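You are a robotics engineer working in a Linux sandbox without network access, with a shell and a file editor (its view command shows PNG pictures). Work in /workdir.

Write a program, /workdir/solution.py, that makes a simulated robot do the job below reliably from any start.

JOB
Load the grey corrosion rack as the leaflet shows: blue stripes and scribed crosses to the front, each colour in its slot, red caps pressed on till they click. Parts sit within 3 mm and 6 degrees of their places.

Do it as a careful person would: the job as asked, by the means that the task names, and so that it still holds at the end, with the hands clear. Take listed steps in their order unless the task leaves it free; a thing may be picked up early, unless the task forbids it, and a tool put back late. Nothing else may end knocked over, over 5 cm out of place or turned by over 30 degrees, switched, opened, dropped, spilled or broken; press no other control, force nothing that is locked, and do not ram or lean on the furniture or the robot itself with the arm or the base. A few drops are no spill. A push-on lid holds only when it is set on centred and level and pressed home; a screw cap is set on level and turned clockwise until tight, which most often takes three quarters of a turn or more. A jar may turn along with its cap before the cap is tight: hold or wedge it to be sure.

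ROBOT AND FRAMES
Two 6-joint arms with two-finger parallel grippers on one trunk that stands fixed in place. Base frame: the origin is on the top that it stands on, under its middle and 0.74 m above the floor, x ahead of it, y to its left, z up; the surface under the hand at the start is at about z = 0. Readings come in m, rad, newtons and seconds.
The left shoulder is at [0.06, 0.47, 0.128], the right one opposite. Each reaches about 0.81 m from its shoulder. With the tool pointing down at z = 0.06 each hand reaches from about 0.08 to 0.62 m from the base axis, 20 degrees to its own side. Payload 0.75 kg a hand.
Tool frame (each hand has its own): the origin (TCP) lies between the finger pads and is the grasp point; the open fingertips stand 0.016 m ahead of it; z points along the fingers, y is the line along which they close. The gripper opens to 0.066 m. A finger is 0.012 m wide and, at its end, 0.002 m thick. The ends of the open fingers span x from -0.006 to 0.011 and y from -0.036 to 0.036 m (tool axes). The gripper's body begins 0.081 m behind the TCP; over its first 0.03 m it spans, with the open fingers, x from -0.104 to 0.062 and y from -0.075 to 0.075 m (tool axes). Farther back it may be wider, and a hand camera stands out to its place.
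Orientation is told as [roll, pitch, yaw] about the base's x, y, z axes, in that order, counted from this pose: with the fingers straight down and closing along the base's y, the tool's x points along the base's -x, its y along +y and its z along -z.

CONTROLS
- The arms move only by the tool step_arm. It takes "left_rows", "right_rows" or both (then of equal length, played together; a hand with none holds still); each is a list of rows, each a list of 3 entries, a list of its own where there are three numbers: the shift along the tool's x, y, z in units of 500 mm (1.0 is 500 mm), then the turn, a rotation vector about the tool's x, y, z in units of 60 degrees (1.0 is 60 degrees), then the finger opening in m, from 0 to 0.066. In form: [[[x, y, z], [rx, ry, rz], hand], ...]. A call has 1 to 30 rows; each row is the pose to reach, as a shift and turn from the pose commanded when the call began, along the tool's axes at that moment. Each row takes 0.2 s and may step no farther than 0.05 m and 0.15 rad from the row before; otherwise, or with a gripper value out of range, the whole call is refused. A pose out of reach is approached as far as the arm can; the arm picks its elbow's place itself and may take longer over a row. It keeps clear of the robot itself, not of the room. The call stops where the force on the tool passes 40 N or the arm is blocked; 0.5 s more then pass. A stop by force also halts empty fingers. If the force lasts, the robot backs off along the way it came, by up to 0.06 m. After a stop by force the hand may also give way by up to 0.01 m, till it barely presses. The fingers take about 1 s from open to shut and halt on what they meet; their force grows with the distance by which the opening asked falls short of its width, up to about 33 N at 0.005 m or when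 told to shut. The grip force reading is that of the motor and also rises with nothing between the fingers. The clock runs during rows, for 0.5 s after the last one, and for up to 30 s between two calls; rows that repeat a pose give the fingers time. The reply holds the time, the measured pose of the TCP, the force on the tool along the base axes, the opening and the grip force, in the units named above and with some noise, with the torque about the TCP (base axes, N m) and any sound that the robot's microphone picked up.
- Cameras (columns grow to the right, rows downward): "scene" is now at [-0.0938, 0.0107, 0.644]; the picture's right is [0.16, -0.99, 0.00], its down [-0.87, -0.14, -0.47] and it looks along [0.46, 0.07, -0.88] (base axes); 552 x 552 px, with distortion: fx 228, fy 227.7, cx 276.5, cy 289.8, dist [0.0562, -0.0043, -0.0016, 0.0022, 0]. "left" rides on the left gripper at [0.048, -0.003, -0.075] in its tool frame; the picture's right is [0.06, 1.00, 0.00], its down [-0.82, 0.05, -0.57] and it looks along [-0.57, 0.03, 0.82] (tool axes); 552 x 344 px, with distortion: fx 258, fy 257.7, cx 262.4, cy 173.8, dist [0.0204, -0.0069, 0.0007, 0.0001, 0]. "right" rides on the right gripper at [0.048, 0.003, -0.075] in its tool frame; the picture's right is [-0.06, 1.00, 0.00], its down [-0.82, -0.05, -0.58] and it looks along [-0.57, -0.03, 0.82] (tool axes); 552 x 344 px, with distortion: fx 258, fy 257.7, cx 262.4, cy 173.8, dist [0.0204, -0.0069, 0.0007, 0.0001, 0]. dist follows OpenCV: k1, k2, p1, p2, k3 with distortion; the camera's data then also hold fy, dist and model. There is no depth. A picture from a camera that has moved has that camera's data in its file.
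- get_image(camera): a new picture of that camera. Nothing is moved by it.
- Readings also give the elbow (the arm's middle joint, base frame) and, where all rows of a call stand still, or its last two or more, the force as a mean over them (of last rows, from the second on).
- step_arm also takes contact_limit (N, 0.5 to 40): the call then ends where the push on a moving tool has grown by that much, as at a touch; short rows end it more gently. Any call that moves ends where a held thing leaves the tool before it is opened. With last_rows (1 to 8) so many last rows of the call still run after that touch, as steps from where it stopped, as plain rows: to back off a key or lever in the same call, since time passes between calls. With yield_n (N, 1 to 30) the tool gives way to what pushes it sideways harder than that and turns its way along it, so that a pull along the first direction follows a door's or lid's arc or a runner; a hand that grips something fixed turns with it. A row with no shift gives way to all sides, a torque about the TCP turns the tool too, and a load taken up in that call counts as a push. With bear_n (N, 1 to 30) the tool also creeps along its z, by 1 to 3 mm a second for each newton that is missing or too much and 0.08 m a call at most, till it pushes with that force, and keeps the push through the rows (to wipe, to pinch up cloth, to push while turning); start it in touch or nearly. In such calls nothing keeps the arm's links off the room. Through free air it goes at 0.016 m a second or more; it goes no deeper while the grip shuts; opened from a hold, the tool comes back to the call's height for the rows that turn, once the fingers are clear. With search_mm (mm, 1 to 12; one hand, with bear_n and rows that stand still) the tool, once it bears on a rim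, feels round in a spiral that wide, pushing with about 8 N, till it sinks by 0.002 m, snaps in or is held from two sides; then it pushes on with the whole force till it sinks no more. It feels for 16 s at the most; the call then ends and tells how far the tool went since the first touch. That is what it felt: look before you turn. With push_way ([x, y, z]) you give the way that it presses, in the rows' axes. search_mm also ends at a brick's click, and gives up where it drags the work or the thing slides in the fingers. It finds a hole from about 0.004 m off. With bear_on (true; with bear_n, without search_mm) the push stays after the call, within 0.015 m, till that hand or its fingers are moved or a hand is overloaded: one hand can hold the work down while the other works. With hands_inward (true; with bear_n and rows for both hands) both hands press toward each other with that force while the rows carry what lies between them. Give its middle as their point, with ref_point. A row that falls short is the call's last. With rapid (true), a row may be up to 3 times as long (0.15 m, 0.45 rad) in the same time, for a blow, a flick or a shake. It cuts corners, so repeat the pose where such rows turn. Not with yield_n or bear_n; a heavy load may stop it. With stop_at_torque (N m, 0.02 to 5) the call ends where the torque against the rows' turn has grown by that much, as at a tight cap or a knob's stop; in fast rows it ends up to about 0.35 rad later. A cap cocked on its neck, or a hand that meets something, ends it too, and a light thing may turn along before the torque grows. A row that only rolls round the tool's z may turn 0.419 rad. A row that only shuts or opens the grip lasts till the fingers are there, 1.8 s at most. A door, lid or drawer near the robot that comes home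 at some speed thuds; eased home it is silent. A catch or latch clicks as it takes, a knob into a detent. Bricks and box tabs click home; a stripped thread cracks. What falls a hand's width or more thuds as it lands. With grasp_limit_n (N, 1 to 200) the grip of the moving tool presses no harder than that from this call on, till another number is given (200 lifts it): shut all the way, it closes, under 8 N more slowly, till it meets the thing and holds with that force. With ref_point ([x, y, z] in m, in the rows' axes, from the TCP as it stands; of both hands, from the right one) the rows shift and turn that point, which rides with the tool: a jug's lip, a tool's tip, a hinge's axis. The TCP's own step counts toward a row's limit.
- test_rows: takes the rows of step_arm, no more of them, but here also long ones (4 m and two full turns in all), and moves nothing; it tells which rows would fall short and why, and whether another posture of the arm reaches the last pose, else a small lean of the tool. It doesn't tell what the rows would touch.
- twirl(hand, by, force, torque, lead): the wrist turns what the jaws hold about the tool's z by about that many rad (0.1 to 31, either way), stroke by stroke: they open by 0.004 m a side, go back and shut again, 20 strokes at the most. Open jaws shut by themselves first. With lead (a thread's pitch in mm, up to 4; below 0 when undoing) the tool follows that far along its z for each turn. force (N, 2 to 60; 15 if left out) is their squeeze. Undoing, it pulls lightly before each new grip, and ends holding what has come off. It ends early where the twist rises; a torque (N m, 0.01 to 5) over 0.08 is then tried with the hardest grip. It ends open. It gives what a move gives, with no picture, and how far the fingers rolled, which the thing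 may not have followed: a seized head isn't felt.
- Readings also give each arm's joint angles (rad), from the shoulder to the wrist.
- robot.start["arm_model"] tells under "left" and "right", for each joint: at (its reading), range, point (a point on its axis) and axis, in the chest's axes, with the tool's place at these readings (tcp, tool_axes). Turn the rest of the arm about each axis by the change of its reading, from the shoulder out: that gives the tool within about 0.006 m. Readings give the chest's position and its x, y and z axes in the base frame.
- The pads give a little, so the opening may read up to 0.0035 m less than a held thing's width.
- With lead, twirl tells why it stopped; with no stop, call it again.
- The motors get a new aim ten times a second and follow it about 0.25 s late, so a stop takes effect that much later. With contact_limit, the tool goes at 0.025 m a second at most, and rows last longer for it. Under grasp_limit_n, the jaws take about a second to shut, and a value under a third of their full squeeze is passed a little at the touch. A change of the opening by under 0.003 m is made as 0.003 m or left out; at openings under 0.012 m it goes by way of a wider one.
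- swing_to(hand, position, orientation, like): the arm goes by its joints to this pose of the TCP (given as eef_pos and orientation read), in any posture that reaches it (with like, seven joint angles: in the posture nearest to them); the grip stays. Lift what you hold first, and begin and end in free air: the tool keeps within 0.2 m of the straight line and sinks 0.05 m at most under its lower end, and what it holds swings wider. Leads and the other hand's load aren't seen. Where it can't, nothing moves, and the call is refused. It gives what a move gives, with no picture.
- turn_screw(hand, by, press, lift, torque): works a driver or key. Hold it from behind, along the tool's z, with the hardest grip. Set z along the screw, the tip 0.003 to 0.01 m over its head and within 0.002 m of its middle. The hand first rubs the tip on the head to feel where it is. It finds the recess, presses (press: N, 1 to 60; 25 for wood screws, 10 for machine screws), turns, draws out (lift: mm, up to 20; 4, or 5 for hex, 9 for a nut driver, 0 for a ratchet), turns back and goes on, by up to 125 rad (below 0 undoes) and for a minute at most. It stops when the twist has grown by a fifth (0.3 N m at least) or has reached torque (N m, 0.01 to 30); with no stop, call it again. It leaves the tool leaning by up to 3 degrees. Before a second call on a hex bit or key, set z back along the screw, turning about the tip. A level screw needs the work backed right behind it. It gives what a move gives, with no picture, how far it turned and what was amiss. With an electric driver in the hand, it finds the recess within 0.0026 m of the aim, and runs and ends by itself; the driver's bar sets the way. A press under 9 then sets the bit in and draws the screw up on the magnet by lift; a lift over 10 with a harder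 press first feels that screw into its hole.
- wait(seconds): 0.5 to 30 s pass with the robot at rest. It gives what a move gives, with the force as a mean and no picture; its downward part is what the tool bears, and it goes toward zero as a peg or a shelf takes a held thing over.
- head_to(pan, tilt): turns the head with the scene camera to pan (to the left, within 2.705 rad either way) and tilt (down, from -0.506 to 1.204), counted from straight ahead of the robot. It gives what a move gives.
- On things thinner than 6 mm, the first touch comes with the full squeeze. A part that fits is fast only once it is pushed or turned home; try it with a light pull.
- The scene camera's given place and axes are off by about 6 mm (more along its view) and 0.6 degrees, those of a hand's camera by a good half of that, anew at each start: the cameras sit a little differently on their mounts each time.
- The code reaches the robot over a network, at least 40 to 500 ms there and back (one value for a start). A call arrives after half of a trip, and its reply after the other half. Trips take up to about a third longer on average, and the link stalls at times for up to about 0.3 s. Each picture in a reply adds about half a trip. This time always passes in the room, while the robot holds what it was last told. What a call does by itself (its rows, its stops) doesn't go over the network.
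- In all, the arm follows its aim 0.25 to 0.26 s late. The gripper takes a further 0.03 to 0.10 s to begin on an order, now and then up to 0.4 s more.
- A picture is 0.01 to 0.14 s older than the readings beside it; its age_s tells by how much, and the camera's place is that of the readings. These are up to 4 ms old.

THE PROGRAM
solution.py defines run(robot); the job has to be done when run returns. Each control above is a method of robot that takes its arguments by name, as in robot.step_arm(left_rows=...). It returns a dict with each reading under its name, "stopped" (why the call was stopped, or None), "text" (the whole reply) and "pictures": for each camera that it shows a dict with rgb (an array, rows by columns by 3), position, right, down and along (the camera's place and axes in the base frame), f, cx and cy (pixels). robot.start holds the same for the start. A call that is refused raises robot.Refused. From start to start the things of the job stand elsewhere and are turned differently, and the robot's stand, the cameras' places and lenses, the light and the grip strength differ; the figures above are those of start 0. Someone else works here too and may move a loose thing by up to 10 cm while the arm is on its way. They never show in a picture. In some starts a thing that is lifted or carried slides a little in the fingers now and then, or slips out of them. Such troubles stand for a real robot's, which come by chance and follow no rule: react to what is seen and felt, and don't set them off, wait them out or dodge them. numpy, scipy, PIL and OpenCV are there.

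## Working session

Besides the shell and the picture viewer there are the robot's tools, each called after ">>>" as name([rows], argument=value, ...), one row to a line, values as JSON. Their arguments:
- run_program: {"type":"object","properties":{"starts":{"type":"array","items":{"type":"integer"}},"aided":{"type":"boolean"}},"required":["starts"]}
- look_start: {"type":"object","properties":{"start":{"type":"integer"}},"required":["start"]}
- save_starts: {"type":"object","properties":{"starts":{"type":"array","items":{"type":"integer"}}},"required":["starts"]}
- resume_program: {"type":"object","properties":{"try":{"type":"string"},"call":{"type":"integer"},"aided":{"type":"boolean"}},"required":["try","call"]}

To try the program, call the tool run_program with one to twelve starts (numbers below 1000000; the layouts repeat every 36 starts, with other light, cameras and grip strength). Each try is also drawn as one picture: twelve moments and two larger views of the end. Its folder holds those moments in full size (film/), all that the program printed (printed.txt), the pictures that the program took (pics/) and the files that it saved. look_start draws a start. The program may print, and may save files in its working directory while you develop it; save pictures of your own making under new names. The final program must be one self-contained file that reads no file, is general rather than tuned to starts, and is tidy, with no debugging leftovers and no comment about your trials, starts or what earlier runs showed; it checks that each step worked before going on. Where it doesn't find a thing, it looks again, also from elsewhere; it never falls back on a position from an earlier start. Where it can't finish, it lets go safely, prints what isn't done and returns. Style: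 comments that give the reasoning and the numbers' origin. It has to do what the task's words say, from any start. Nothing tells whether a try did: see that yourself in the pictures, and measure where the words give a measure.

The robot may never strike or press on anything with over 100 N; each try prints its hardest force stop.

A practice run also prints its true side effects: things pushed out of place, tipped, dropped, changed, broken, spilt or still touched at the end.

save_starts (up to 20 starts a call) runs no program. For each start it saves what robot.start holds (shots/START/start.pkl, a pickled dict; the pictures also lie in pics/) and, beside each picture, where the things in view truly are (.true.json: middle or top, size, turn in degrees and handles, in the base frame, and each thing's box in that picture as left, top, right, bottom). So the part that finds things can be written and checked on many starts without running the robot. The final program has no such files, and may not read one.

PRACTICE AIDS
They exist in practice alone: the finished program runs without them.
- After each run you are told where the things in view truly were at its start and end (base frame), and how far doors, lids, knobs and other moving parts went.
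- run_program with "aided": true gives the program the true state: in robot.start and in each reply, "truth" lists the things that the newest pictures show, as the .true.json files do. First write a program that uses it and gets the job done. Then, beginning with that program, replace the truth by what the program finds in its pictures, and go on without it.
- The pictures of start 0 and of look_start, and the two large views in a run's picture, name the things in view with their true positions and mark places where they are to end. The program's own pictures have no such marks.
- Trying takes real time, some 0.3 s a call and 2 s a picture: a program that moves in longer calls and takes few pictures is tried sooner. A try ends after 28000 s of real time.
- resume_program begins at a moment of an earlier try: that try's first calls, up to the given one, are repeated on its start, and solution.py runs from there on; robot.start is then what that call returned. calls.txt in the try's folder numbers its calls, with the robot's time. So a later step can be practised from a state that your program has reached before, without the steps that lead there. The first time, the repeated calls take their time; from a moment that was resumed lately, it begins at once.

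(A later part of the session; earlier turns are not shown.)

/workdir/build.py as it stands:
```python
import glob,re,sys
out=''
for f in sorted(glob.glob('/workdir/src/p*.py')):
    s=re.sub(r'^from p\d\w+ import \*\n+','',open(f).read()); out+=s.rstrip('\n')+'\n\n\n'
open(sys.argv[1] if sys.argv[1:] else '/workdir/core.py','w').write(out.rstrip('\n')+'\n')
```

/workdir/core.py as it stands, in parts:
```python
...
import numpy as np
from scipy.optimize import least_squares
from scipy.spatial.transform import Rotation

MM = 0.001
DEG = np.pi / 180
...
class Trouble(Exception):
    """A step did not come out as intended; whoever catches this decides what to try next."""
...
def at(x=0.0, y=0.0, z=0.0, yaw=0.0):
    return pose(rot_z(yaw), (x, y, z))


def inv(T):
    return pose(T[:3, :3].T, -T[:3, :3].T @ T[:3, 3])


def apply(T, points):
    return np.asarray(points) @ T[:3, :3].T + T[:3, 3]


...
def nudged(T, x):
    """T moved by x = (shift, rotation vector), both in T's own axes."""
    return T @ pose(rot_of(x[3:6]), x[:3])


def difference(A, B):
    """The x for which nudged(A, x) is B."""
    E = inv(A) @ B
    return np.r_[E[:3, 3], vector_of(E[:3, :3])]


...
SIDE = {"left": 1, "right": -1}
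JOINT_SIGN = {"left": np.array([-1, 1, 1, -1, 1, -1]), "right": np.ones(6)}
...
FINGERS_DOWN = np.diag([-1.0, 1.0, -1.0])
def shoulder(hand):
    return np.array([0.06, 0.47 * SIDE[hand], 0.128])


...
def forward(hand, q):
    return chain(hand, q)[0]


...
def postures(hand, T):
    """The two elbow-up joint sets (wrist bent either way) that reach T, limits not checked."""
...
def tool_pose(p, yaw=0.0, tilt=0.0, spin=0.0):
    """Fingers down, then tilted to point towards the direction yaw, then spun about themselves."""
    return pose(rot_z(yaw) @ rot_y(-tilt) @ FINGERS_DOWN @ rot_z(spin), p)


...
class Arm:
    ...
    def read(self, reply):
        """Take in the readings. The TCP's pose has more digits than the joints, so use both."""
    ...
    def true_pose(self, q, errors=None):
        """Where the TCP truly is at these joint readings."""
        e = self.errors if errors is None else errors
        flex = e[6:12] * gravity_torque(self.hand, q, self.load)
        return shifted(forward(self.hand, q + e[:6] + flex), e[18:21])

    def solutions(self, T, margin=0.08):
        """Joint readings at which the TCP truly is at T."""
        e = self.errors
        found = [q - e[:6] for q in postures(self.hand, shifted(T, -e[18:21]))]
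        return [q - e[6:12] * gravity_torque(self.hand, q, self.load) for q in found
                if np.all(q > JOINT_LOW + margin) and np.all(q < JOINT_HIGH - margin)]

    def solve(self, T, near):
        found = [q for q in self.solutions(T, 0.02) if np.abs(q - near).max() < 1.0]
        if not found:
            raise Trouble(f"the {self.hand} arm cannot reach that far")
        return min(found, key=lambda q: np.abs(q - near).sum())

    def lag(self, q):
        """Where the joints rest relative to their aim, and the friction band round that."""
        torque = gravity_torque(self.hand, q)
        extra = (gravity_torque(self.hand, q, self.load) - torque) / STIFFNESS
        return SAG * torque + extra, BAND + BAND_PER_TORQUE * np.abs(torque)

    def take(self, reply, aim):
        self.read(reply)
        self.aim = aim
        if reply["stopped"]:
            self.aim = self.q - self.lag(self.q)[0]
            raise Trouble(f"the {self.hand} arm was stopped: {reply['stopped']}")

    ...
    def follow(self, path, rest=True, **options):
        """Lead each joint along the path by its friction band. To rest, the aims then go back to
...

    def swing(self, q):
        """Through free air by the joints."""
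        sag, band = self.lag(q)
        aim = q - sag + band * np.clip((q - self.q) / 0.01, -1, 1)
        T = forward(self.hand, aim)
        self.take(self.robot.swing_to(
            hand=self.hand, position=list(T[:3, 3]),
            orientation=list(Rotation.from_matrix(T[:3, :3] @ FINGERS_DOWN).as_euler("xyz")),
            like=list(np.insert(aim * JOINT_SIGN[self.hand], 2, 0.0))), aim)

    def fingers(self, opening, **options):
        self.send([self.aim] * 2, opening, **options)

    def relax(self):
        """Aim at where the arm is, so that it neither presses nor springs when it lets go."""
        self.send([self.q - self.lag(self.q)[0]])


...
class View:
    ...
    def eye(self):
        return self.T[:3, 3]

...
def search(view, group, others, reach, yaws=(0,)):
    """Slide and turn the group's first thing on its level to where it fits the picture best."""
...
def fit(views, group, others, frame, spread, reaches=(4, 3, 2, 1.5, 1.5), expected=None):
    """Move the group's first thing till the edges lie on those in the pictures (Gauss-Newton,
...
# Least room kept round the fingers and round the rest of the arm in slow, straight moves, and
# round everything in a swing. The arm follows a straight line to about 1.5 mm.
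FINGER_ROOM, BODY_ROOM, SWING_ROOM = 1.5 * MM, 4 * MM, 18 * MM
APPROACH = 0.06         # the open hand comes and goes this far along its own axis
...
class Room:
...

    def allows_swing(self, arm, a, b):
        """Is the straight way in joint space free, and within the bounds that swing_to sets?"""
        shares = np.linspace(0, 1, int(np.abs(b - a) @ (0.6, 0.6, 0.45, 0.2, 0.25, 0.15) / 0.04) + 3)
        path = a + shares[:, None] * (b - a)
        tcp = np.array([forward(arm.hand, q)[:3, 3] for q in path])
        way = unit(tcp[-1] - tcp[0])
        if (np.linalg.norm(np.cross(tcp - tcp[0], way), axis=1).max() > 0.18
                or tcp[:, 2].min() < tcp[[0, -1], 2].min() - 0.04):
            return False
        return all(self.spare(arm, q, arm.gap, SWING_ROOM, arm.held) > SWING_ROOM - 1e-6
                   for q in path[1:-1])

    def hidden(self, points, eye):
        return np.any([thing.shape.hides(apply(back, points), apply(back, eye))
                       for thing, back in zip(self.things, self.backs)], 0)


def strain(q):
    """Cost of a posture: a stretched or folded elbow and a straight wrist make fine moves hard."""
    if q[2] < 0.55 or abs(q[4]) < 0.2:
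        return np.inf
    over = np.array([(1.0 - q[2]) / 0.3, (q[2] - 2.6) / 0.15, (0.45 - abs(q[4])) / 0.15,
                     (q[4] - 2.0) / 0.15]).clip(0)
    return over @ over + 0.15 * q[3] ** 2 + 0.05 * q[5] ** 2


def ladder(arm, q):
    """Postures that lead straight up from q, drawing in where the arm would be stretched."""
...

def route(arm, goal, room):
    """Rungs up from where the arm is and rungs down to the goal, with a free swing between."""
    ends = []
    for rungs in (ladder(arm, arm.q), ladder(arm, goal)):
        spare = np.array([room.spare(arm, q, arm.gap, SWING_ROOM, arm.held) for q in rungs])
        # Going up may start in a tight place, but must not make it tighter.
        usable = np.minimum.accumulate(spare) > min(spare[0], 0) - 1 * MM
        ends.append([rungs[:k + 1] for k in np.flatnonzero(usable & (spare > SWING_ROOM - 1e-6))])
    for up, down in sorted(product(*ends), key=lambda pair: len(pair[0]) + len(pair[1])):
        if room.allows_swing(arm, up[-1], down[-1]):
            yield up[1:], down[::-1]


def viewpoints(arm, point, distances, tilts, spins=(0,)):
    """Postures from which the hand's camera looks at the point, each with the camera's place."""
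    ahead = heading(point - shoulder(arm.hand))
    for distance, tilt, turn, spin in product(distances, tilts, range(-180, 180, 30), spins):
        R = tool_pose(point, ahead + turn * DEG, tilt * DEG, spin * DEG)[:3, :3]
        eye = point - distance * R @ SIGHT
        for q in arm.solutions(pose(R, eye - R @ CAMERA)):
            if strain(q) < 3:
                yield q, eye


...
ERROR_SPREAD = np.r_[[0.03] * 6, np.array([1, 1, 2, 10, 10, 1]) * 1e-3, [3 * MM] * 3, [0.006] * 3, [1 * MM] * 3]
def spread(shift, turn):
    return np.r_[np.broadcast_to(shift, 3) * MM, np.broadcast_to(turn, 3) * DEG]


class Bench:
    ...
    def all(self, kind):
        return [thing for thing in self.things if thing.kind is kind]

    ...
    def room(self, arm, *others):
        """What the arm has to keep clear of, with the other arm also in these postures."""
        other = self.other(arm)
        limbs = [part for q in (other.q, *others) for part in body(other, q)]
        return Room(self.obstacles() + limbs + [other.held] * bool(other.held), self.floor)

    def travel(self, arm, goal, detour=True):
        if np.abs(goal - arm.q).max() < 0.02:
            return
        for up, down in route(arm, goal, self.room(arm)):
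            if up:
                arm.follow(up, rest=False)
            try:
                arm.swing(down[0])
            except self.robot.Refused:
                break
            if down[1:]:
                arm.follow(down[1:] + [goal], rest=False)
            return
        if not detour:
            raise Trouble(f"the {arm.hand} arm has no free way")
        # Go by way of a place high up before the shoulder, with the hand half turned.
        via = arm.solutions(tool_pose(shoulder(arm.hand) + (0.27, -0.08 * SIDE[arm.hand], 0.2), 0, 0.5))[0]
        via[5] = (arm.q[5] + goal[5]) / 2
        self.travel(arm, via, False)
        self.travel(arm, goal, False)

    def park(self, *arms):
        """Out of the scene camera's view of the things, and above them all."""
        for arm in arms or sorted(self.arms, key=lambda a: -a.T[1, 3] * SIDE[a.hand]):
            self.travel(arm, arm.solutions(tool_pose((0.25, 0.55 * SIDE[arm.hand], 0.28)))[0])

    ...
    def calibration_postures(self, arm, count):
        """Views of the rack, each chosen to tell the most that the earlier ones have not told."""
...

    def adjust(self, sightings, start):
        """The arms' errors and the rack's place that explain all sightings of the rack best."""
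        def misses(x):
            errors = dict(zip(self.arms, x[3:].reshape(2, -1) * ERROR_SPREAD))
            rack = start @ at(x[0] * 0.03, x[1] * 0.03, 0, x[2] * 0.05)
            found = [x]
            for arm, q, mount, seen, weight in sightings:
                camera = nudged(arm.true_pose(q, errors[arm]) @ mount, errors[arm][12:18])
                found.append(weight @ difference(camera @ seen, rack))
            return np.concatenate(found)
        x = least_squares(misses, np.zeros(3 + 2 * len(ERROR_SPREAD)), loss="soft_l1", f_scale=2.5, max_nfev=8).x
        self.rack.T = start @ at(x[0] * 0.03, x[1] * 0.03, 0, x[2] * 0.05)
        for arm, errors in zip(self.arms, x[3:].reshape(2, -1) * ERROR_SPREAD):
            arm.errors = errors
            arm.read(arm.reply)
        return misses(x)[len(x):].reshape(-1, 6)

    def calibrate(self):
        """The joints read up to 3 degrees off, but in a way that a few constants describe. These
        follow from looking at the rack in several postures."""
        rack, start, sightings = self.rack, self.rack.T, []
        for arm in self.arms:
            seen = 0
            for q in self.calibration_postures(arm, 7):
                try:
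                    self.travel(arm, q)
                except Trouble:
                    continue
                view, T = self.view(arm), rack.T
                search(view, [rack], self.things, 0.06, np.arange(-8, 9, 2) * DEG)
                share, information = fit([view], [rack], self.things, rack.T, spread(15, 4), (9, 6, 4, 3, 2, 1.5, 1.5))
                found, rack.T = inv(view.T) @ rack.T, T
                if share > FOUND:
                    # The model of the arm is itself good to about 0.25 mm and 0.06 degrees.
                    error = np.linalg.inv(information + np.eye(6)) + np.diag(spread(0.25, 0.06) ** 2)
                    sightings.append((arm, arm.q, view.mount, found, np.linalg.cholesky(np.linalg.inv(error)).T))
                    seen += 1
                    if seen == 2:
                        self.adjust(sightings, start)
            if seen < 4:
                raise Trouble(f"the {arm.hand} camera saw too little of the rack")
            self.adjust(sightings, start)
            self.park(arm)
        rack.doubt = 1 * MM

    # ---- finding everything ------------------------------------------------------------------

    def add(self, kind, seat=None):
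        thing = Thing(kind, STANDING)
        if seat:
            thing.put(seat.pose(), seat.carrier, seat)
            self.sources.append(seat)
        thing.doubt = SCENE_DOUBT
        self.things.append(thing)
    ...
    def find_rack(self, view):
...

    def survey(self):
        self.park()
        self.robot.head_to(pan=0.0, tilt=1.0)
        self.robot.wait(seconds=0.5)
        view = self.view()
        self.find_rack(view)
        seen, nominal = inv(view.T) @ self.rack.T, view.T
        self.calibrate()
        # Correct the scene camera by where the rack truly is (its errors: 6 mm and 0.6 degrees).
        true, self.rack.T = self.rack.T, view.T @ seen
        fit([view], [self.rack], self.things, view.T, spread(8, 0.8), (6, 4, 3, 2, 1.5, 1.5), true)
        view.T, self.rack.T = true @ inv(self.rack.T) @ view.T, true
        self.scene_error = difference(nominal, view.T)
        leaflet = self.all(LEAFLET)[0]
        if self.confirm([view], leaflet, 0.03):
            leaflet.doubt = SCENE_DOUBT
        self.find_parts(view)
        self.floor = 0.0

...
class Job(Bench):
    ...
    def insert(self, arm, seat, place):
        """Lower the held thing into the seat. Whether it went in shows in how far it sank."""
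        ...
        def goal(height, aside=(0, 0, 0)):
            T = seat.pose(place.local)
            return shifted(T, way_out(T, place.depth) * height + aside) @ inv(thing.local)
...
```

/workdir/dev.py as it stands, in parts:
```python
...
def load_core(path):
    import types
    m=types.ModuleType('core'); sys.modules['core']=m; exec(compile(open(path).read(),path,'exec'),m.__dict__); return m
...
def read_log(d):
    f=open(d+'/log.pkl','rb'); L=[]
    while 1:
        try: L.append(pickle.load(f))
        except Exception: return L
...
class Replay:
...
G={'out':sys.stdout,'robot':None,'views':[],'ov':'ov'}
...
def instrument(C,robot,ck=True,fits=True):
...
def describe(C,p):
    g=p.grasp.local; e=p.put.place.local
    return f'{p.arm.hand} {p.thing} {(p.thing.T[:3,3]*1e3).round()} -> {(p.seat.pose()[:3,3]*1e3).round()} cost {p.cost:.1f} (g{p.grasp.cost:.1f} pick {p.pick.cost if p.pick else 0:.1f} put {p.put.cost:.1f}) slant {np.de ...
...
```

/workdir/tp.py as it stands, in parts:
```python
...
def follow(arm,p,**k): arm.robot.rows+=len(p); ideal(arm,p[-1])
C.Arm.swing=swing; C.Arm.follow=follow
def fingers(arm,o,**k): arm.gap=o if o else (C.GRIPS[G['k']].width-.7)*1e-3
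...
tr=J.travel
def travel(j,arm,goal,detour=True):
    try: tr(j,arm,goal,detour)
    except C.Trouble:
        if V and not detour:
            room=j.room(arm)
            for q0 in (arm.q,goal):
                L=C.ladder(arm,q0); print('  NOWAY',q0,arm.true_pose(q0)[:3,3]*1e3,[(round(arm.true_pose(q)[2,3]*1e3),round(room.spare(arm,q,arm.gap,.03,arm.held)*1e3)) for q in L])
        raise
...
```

View /workdir/v/a.png

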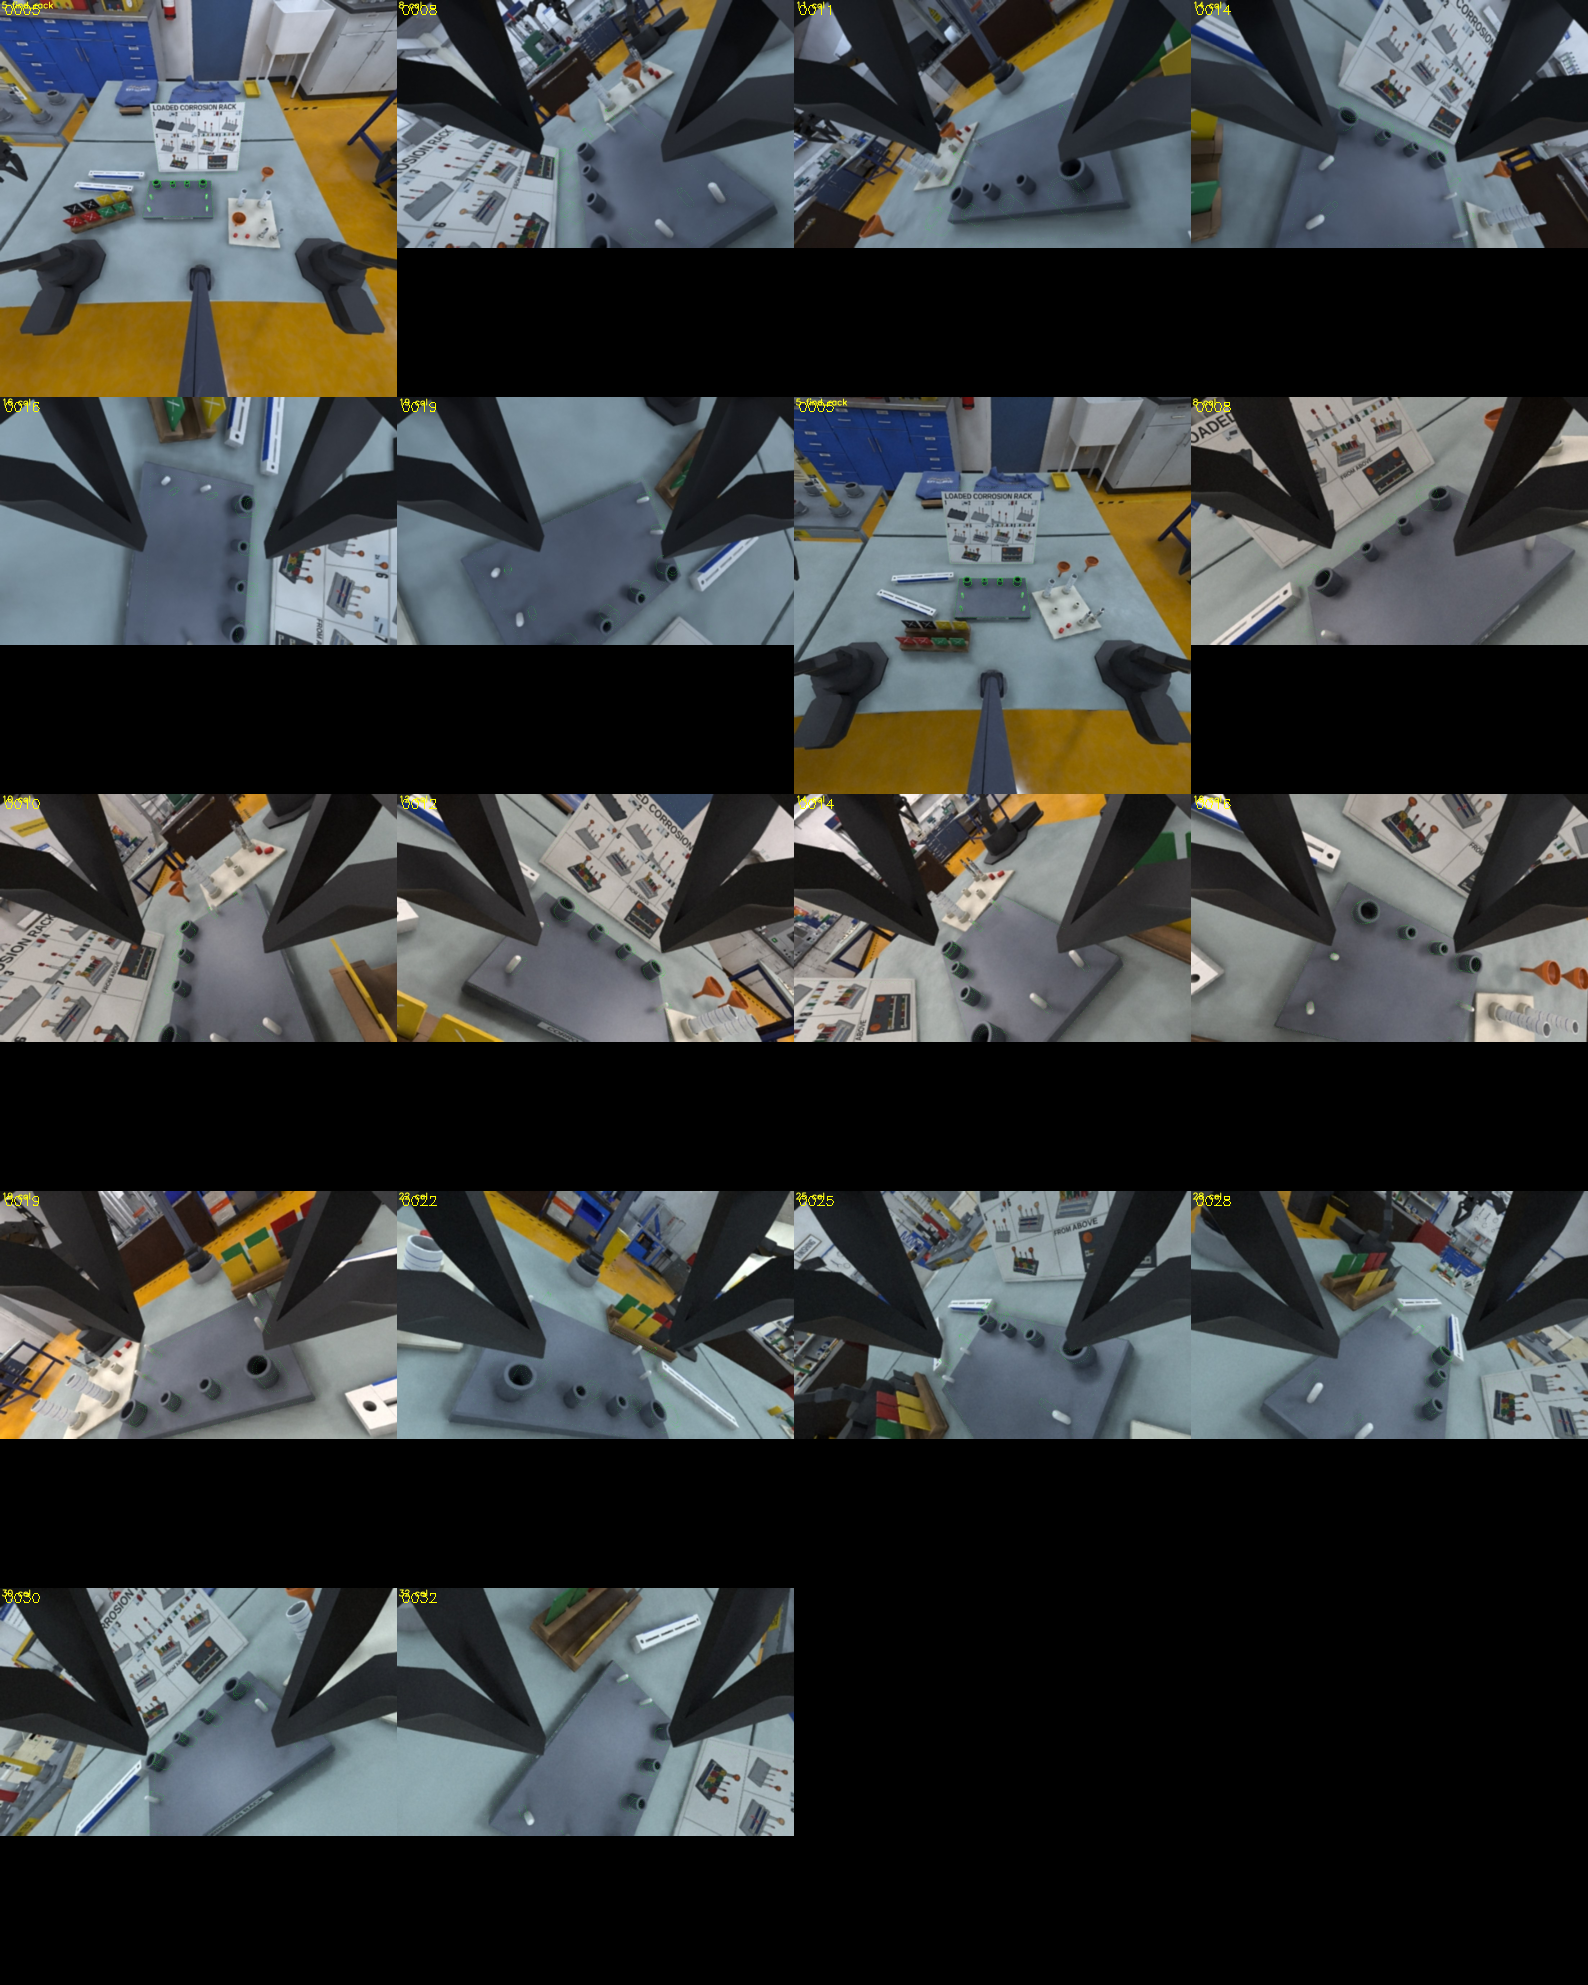

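```bash
cd /workdir && cat v/tp.txt | cut -c1-230; python - <<'E'
def sub(f,a,b):
    s=open(f).read(); assert s.count(a)==1,(f,a,s.count(a)); open(f,'w').write(s.replace(a,b))
def between(f,a,b,new):
    s=open(f).read(); i=s.index(a); j=s.index(b,i) if b else len(s); open(f,'w').write(s[:i]+new+s[j:])
open('/workdir/ed.py','w').write('''import glob
def P(f): return glob.glob(f'/workdir/src/p{f}_*.py')[0] if isinstance(f,int) else f
def sub(f,a,b):
    f=P(f); s=open(f).read(); assert s.count(a)==1,(f,a,s.count(a)); open(f,'w').write(s.replace(a,b))
def between(f,a,b,new):
    f=P(f); s=open(f).read(); assert s.count(a)==1,(f,a,s.count(a)); i=s.index(a); j=s.index(b,i) if b else len(s); open(f,'w').write(s[:i]+new+s[j:])
''')
from ed import *
sub(1,"from scipy.optimize import least_squares\n","")
between(2,"    def swing(self, q):","    def fingers",'''    def glide(self, corners):
        """Through free air, straight in joint space from each of the postures to the next."""
        path = [self.q]
        for a, b in zip([self.q] + corners, corners):
            poses = [forward(self.hand, q) for q in np.linspace(a, b, 6)]
            steps = np.array([difference(*pair) for pair in zip(poses, poses[1:])]).reshape(-1, 2, 3)
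            # A row may go 0.05 m and 0.15 rad; the lead over friction takes up some of that.
            rows = int(5 * (np.linalg.norm(steps, axis=2) / (0.038, 0.125)).max()) + 1
            shares = (np.arange(rows + 1) + 0.5) / rows if rows > 2 else np.arange(1, rows + 1) / rows
            path += [a + (b - a) * share for share in shares.clip(0, 1)]
        self.follow(path[1:], rest=False)
        if np.linalg.norm(self.T[:3, 3] - self.true_pose(path[-1])[:3, 3]) > 0.008:
            self.anchor(self.solve(self.true_pose(path[-1]), self.q))

    def anchor(self, q):
        """Rows count from the pose last commanded, which is unknown at the start and after a stop.
        A swing to a posture close by makes it known."""
        aim = q - self.lag(q)[0]
        T = forward(self.hand, aim)
        self.take(self.robot.swing_to(
            hand=self.hand, position=list(T[:3, 3]),
            orientation=list(Rotation.from_matrix(T[:3, :3] @ FINGERS_DOWN).as_euler("xyz")),
            like=list(np.insert(aim * JOINT_SIGN[self.hand], 2, 0.0))), aim)

''')
between(6,"    def allows_swing","    def hidden",'''    def allows(self, arm, a, b):
        """Is the straight way in joint space free? It is tried about every 4 cm."""
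        count = int(np.abs(b - a) @ (0.6, 0.6, 0.45, 0.2, 0.25, 0.15) / 0.04) + 3
        return all(self.spare(arm, q, arm.gap, TRAVEL_ROOM, arm.held) > TRAVEL_ROOM - 1e-6
                   for q in np.linspace(a, b, count)[1:-1])

''')
between(6,"def route(","def viewpoints",'''def crossing(arm, start, goal, room):
    """Postures that lead up from the start, across as low as is free, and down to the goal."""
    ends = []
    for rungs in (ladder(arm, start), ladder(arm, goal)):
        spare = np.array([room.spare(arm, q, arm.gap, TRAVEL_ROOM, arm.held) for q in rungs])
        # Going up may start in a tight place, but must not make it tighter.
        usable = np.minimum.accumulate(spare) > min(spare[0], 0) - 1 * MM
        ends.append([rungs[:k + 1] for k in np.flatnonzero(usable & (spare > TRAVEL_ROOM - 1e-6))])
    for up, down in sorted(product(*ends), key=lambda pair: len(pair[0]) + len(pair[1])):
        if room.allows(arm, up[-1], down[-1]):
            return up[1:] + down[::-1]
    return None


def route(arm, goal, room):
    """A free way to the goal; if need be, the hand turns at a place high before its shoulder."""
    corners = crossing(arm, arm.q, goal, room)
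    for turn in (0.4, -0.2, 0.9):
        if corners is None:
            way = -turn * SIDE[arm.hand]
            via = arm.solutions(tool_pose(apply(at(*shoulder(arm.hand), way), (0.3, 0, 0.22)), way, 0.6))[0]
            first = crossing(arm, arm.q, np.r_[via[:5], arm.q[5]], room)
            second = first and crossing(arm, np.r_[via[:5], goal[5]], goal, room)
            if second and room.allows(arm, first[-1], np.r_[via[:5], goal[5]]):
                corners = first + [np.r_[via[:5], goal[5]]] + second
    return corners


''')
sub(6,"            if strain(q) < 3:","            if strain(q) < 2 and q[4] > 0 and abs(q[3]) < 1.6:")
sub(6,"+ 0.05 * q[5] ** 2","+ 0.05 * q[5] ** 2 + 1.0 * (q[4] < 0)")
sub(6,"round everything in a swing.","round everything on the way between places.")
between(7,"    def travel(","    def park",'''    def travel(self, arm, goal):
        if np.abs(goal - arm.q).max() > 0.02:
            corners = route(arm, goal, self.room(arm))
            if corners is None:
                raise Trouble(f"the {arm.hand} arm has no free way")
            arm.glide(corners)

''')
between(7,"    def adjust(","    # ---- finding everything",'''    def adjust(self, sightings, start):
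        """The arms' errors and the rack's place that explain all sightings of the rack best
        (Gauss-Newton in units of the expected sizes; a sighting that is far out counts less)."""
        def unpack(x):
            return (start @ at(x[0] * 0.03, x[1] * 0.03, 0, x[2] * 0.05),
                    dict(zip(self.arms, x[3:].reshape(2, -1) * ERROR_SPREAD)))

        def misses(x):
            rack, errors = unpack(x)
            return np.concatenate([
                weight @ difference(nudged(arm.true_pose(q, errors[arm]) @ mount, errors[arm][12:18]) @ seen, rack)
                for arm, q, mount, seen, weight in sightings])

        x, trust = np.zeros(3 + 2 * len(ERROR_SPREAD)), 1.0
        for _ in range(4):
            miss = misses(x)
            J = np.array([misses(x + step) - miss for step in np.eye(len(x)) * 1e-4]).T / 1e-4
            step = np.linalg.solve((J.T * trust) @ J + np.eye(len(x)), -(J.T * trust) @ miss - x)
            x += step
            trust = np.repeat(1 / (1 + ((miss + J @ step).reshape(-1, 6) ** 2).mean(1) / 4), 6)
        self.rack.T, errors = unpack(x)
        for arm in self.arms:
            arm.errors = errors[arm]
            arm.read(arm.reply)
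        return misses(x).reshape(-1, 6)

    def sighting(self, arm, q, view):
        """The rack's pose in the camera's frame, and the weights for it, or None."""
        rack, expected = self.rack, self.rack.T
        view.T = nudged(arm.true_pose(q) @ view.mount, arm.errors[12:18])
        for yaw in (0, 4, -4, 8, -8):
            search(view, [rack], self.things, 0.06, np.array([yaw - 1, yaw + 1]) * DEG)
            share, information = fit([view], [rack], self.things, rack.T, spread(15, 4), (12, 9, 6, 4, 3, 2, 1.5, 1.5))
            seen, rack.T = inv(view.T) @ rack.T, expected
            if share > 0.65:
                # The model of the arm is itself good to about 0.25 mm and 0.06 degrees.
                error = np.linalg.inv(information + np.eye(6)) + np.diag(spread(0.25, 0.06) ** 2)
                return arm, q, view.mount, seen, np.linalg.cholesky(np.linalg.inv(error)).T
        return None

    def calibrate(self):
        """The joints read up to 3 degrees off, but in a way that a few constants describe. These
        follow from looking at the rack in several postures."""
        start, sightings = self.rack.T, []
        for arm in self.arms:
            pending, count = [], len(sightings)
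            for q in self.calibration_postures(arm, 7):
                corners = route(arm, q, self.room(arm))
                if corners:
                    arm.glide(corners)
                    arm.relax()
                    pending.append((arm.q, self.view(arm)))
            # Each sighting makes the others easier to find, so those that fail get a second turn.
            for _ in range(2):
                for q, view in list(pending):
                    found = self.sighting(arm, q, view)
                    if found:
                        sightings.append(found)
                        pending = [entry for entry in pending if entry[1] is not view]
                        if len(sightings) - count in (1, 3):
                            self.adjust(sightings, start)
            if len(sightings) - count < 4:
                raise Trouble(f"the {arm.hand} camera saw too little of the rack")
            self.adjust(sightings, start)
            self.park(arm)
        self.rack.doubt = 1 * MM

''')
sub(7,'''    def survey(self):
        self.park()''','''    def survey(self):
        for arm in self.arms:
            arm.anchor(arm.q)
        self.park()''')
import re,glob
for f in glob.glob('/workdir/src/p*.py'):
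    s=open(f).read(); open(f,'w').write(s.replace('SWING_ROOM','TRAVEL_ROOM'))
s=open('tp.py').read()
s=s.replace("C.Arm.swing=swing;","C.Arm.anchor=swing;").replace("def travel(j,arm,goal,detour=True):\n    try: tr(j,arm,goal,detour)","def travel(j,arm,goal):\n    try: tr(j,arm,goal)").replace("if V and not detour","if V")
open('tp.py','w').write(s)
E
pkill -f tp.py; python build.py; cat > tc.py <<'E'
from dev import *
C=load_core('core.py')
for d in sys.argv[1:]:
    L=read_log(d); r=Replay(d); G['ov']='v/ov'; 
    if d==sys.argv[1]: instrument(C,r,False,False)
    j=C.Job(r); S=[]; P={a:[] for a in j.arms}
    for n,(name,k,rep) in enumerate(L):
        if isinstance(rep,str): print(k); continue
        if name=='get_image':
            r.n=n-1; a={x.hand:x for x in j.arms}.get(k['camera']); v=j.view(a)
            if a: P[a].append((a.q,v))
            else: j.find_rack(v); start=j.rack.T
        else:
            for a in j.arms: a.read(rep)
    for a in j.arms:
        for q,v in P[a]:
            t=time.time(); f=j.sighting(a,q,v); print(a.hand,q,bool(f),f'{time.time()-t:.1f}')
            if f: S.append(f)
            if f and sum(s[0] is a for s in S) in (1,3): type(j).adjust.__closure__[0].cell_contents(j,S,start) if 0 else j.adjust(S,start)
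    j.adjust(S,start)
E
python tc.py runs/015_start{0,1,2,3} | grep -v '^ *[0-9]* *[0-9]*        \[\|recogn' | cut -c1-220
```

```text
1 min score 0.9 rodR1 rodR0 capR3 capR7 tubR2 tubR0 funR2 funR0 barL3 barL1 panL3 panL1 panR1 panL2 panL1 panL0 panL0 panL0 cpu 6+13 swings 53 rows 723
2 min score 0.9 rodR0 rodR0 capR2 capR1 tubR1 tubR0 funR1 funR2 barL4 barL1 panL3 panL1 panL1 panL2 panL1 panL0 panL0 panL0 cpu 6+14 swings 52 rows 745
3 min score 0.9 rodR0 rodR0 capR7 capR7 tubR1 tubR0 funR1 funR2 [bars: Trouble('no hand can bring a bar to its seat')] [panels: AttributeError("'Job' object has no attribute 'bars'")] cpu 6+12 swings 26 rows 306
4 min score 1.1 [rods: Trouble('no hand can bring a rod to its seat')] [caps: AttributeError("'Job' object has no attribute 'rods'")] [tubes: Trouble('no hand can bring a tube to its seat')] [funnels: AttributeError("'Job' object 
5 min score 0.8 rodR2 rodR1 capL3 capR7 tubL3 tubR0 funR5 funR1 barL3 barL1 panL2 panL1 panL1 panL2 panL0 panL0 panL0 panL0 cpu 7+16 swings 55 rows 779
6 min score 0.9 rodR1 rodR0 capR3 capR6 tubR2 tubR0 funL2 funR1 barL3 barL1 panL3 panL1 panL1 panL2 panL1 panL0 panL0 panL0 cpu 7+14 swings 52 rows 728
7 min score 0.8 rodR0 rodR0 capR2 capR7 tubR1 tubR0 funR1 [funnels: Trouble('no hand can bring a funnel to its seat')] [bars: Trouble('no hand can bring a bar to its seat')] [panels: AttributeError("'Job' object has no attribute '
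8 min score 0.7 rodR2 rodR1 capR6 capR7 tubR0 tubL0 tubR0 funR1 funL1 funR1 barL3 barL2 panL2 panL0 panL1 panL2 panL0 panL0 panL0 panL0 cpu 6+14 swings 58 rows 808
   5    0    find_rack -> None cpu 0.6
{'hand': 'left', 'position': [np.float64(0.3285847399387998), np.float64(0.39063282979702696), np.float64(0.3365326299479689)], 'orientation': [np.float64(-0.2720364797550552), np.float64(-0.45106593132240547), np.float6
left [-0.6 -0.5  2.3  2.8 -0.7 -1.4] False 0.5
left [-0.2  0.5  1.2  2.5 -1.6 -0.2] False 0.4
left [-0.4 -0.4  2.2 -0.7  1.   0. ] True 0.1
  19    0    adjust rms [0.1] rack [359.6  93.8] 0.3 cpu 0.0
left [-1.1 -0.3  2.1 -3.  -0.7  0.6] True 0.1
left [-1.4  0.4  1.1  0.7  1.6  2.5] True 0.1
  19    0    adjust rms [0.3 0.2 0.2] rack [354.8  94.6] -0.1 cpu 0.1
  19    0    adjust rms [0.3 0.2 0.2] rack [354.8  94.6] -0.1 cpu 0.1
  19    0    find_rack -> None cpu 0.9
left [-1.3  0.7  0.7  0.3  1.9 -0.5] True 0.1
  19    0    adjust rms [0.1] rack [366.7   1.1] 0.6 cpu 0.0
left [-1.3 -0.2  2.1  0.7  0.9  0. ] True 0.1
left [-1.2 -0.3  2.1 -2.9 -0.6  1.5] True 0.1
  19    0    adjust rms [0.2 0.8 1.5] rack [363.8   3. ] 0.2 cpu 0.1
left [-0.8 -0.3  2.1 -0.3  0.6  1.6] True 0.1
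left [-0.5  0.3  1.4  2.4 -1.5  2.4] True 0.1
left [-0.4  0.7  0.7 -0.7  1.7  2.7] True 0.1
right [ 0.4  0.7  0.7  0.7  1.7 -2.7] True 0.1
  19    0    adjust rms [0.2 0.3 2.7 0.4 1.1 0.6 0.1] rack [362.3   1.3] 0.6 cpu 0.2
right [ 0.4  0.2  1.5  0.7  1.4 -0.5] True 0.1
right [ 0.8 -0.3  2.1 -2.9 -0.6  1.5] True 0.1
  19    0    adjust rms [0.2 0.3 2.7 0.4 1.1 0.6 0.4 0.2 0.3] rack [359.8  -0.2] 0.3 cpu 0.3
right [ 1.2 -0.3  2.1 -0.3  0.6  1.6] True 0.1
right [ 1.5  0.3  1.4  2.4 -1.5  2.4] True 0.1
  19    0    adjust rms [0.2 0.3 2.8 0.4 1.  0.6 0.3 0.9 0.6 1.9 1.7] rack [360.5  -0.1] 0.4 cpu 0.3
  19    0    find_rack -> None cpu 1.2
left [-1.3 -0.2  2.1  0.2  0.6 -1.6] True 0.1
  19    0    adjust rms [0.] rack [304.  -54.7] -0.2 cpu 0.0
left [-1.4  0.6  1.   0.3  1.5 -1.3] True 0.1
left [-0.6  0.3  1.5 -0.7  1.4  0.5] True 0.1
  19    0    adjust rms [0.7 0.3 0.7] rack [305.3 -56.7] -0.3 cpu 0.1
left [-0.9 -0.2  2.1 -0.2  0.6  1.6] True 0.1
left [-0.9 -0.   1.8  2.6 -1.   1.9] True 0.1
  19    0    adjust rms [0.8 0.9 1.3 0.6 2.4] rack [303.7 -55.6] 0.2 cpu 0.1
  19    0    find_rack -> None cpu 0.9
left [-0.8  0.1  1.7 -0.6  0.9 -0.2] True 0.2
  19    0    adjust rms [0.1] rack [ 367.6 -101.4] 0.2 cpu 0.0
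left [-1.4  0.5  1.  -2.6 -1.2 -0.1] True 0.1
left [-1.3  0.1  1.7  0.6  0.9  0.2] True 0.1
  19    0    adjust rms [0.7 1.  0.6] rack [368.8 -98.5] 0.8 cpu 0.1
left [-1.4  0.8  0.7  0.7  1.5  0.9] True 0.1
left [-0.6  0.4  1.2 -0.6  1.1  2.4] True 0.1
  19    0    adjust rms [1.5 0.6 0.7 0.7 1.7] rack [368.2 -97.9] 0.8 cpu 0.1
```

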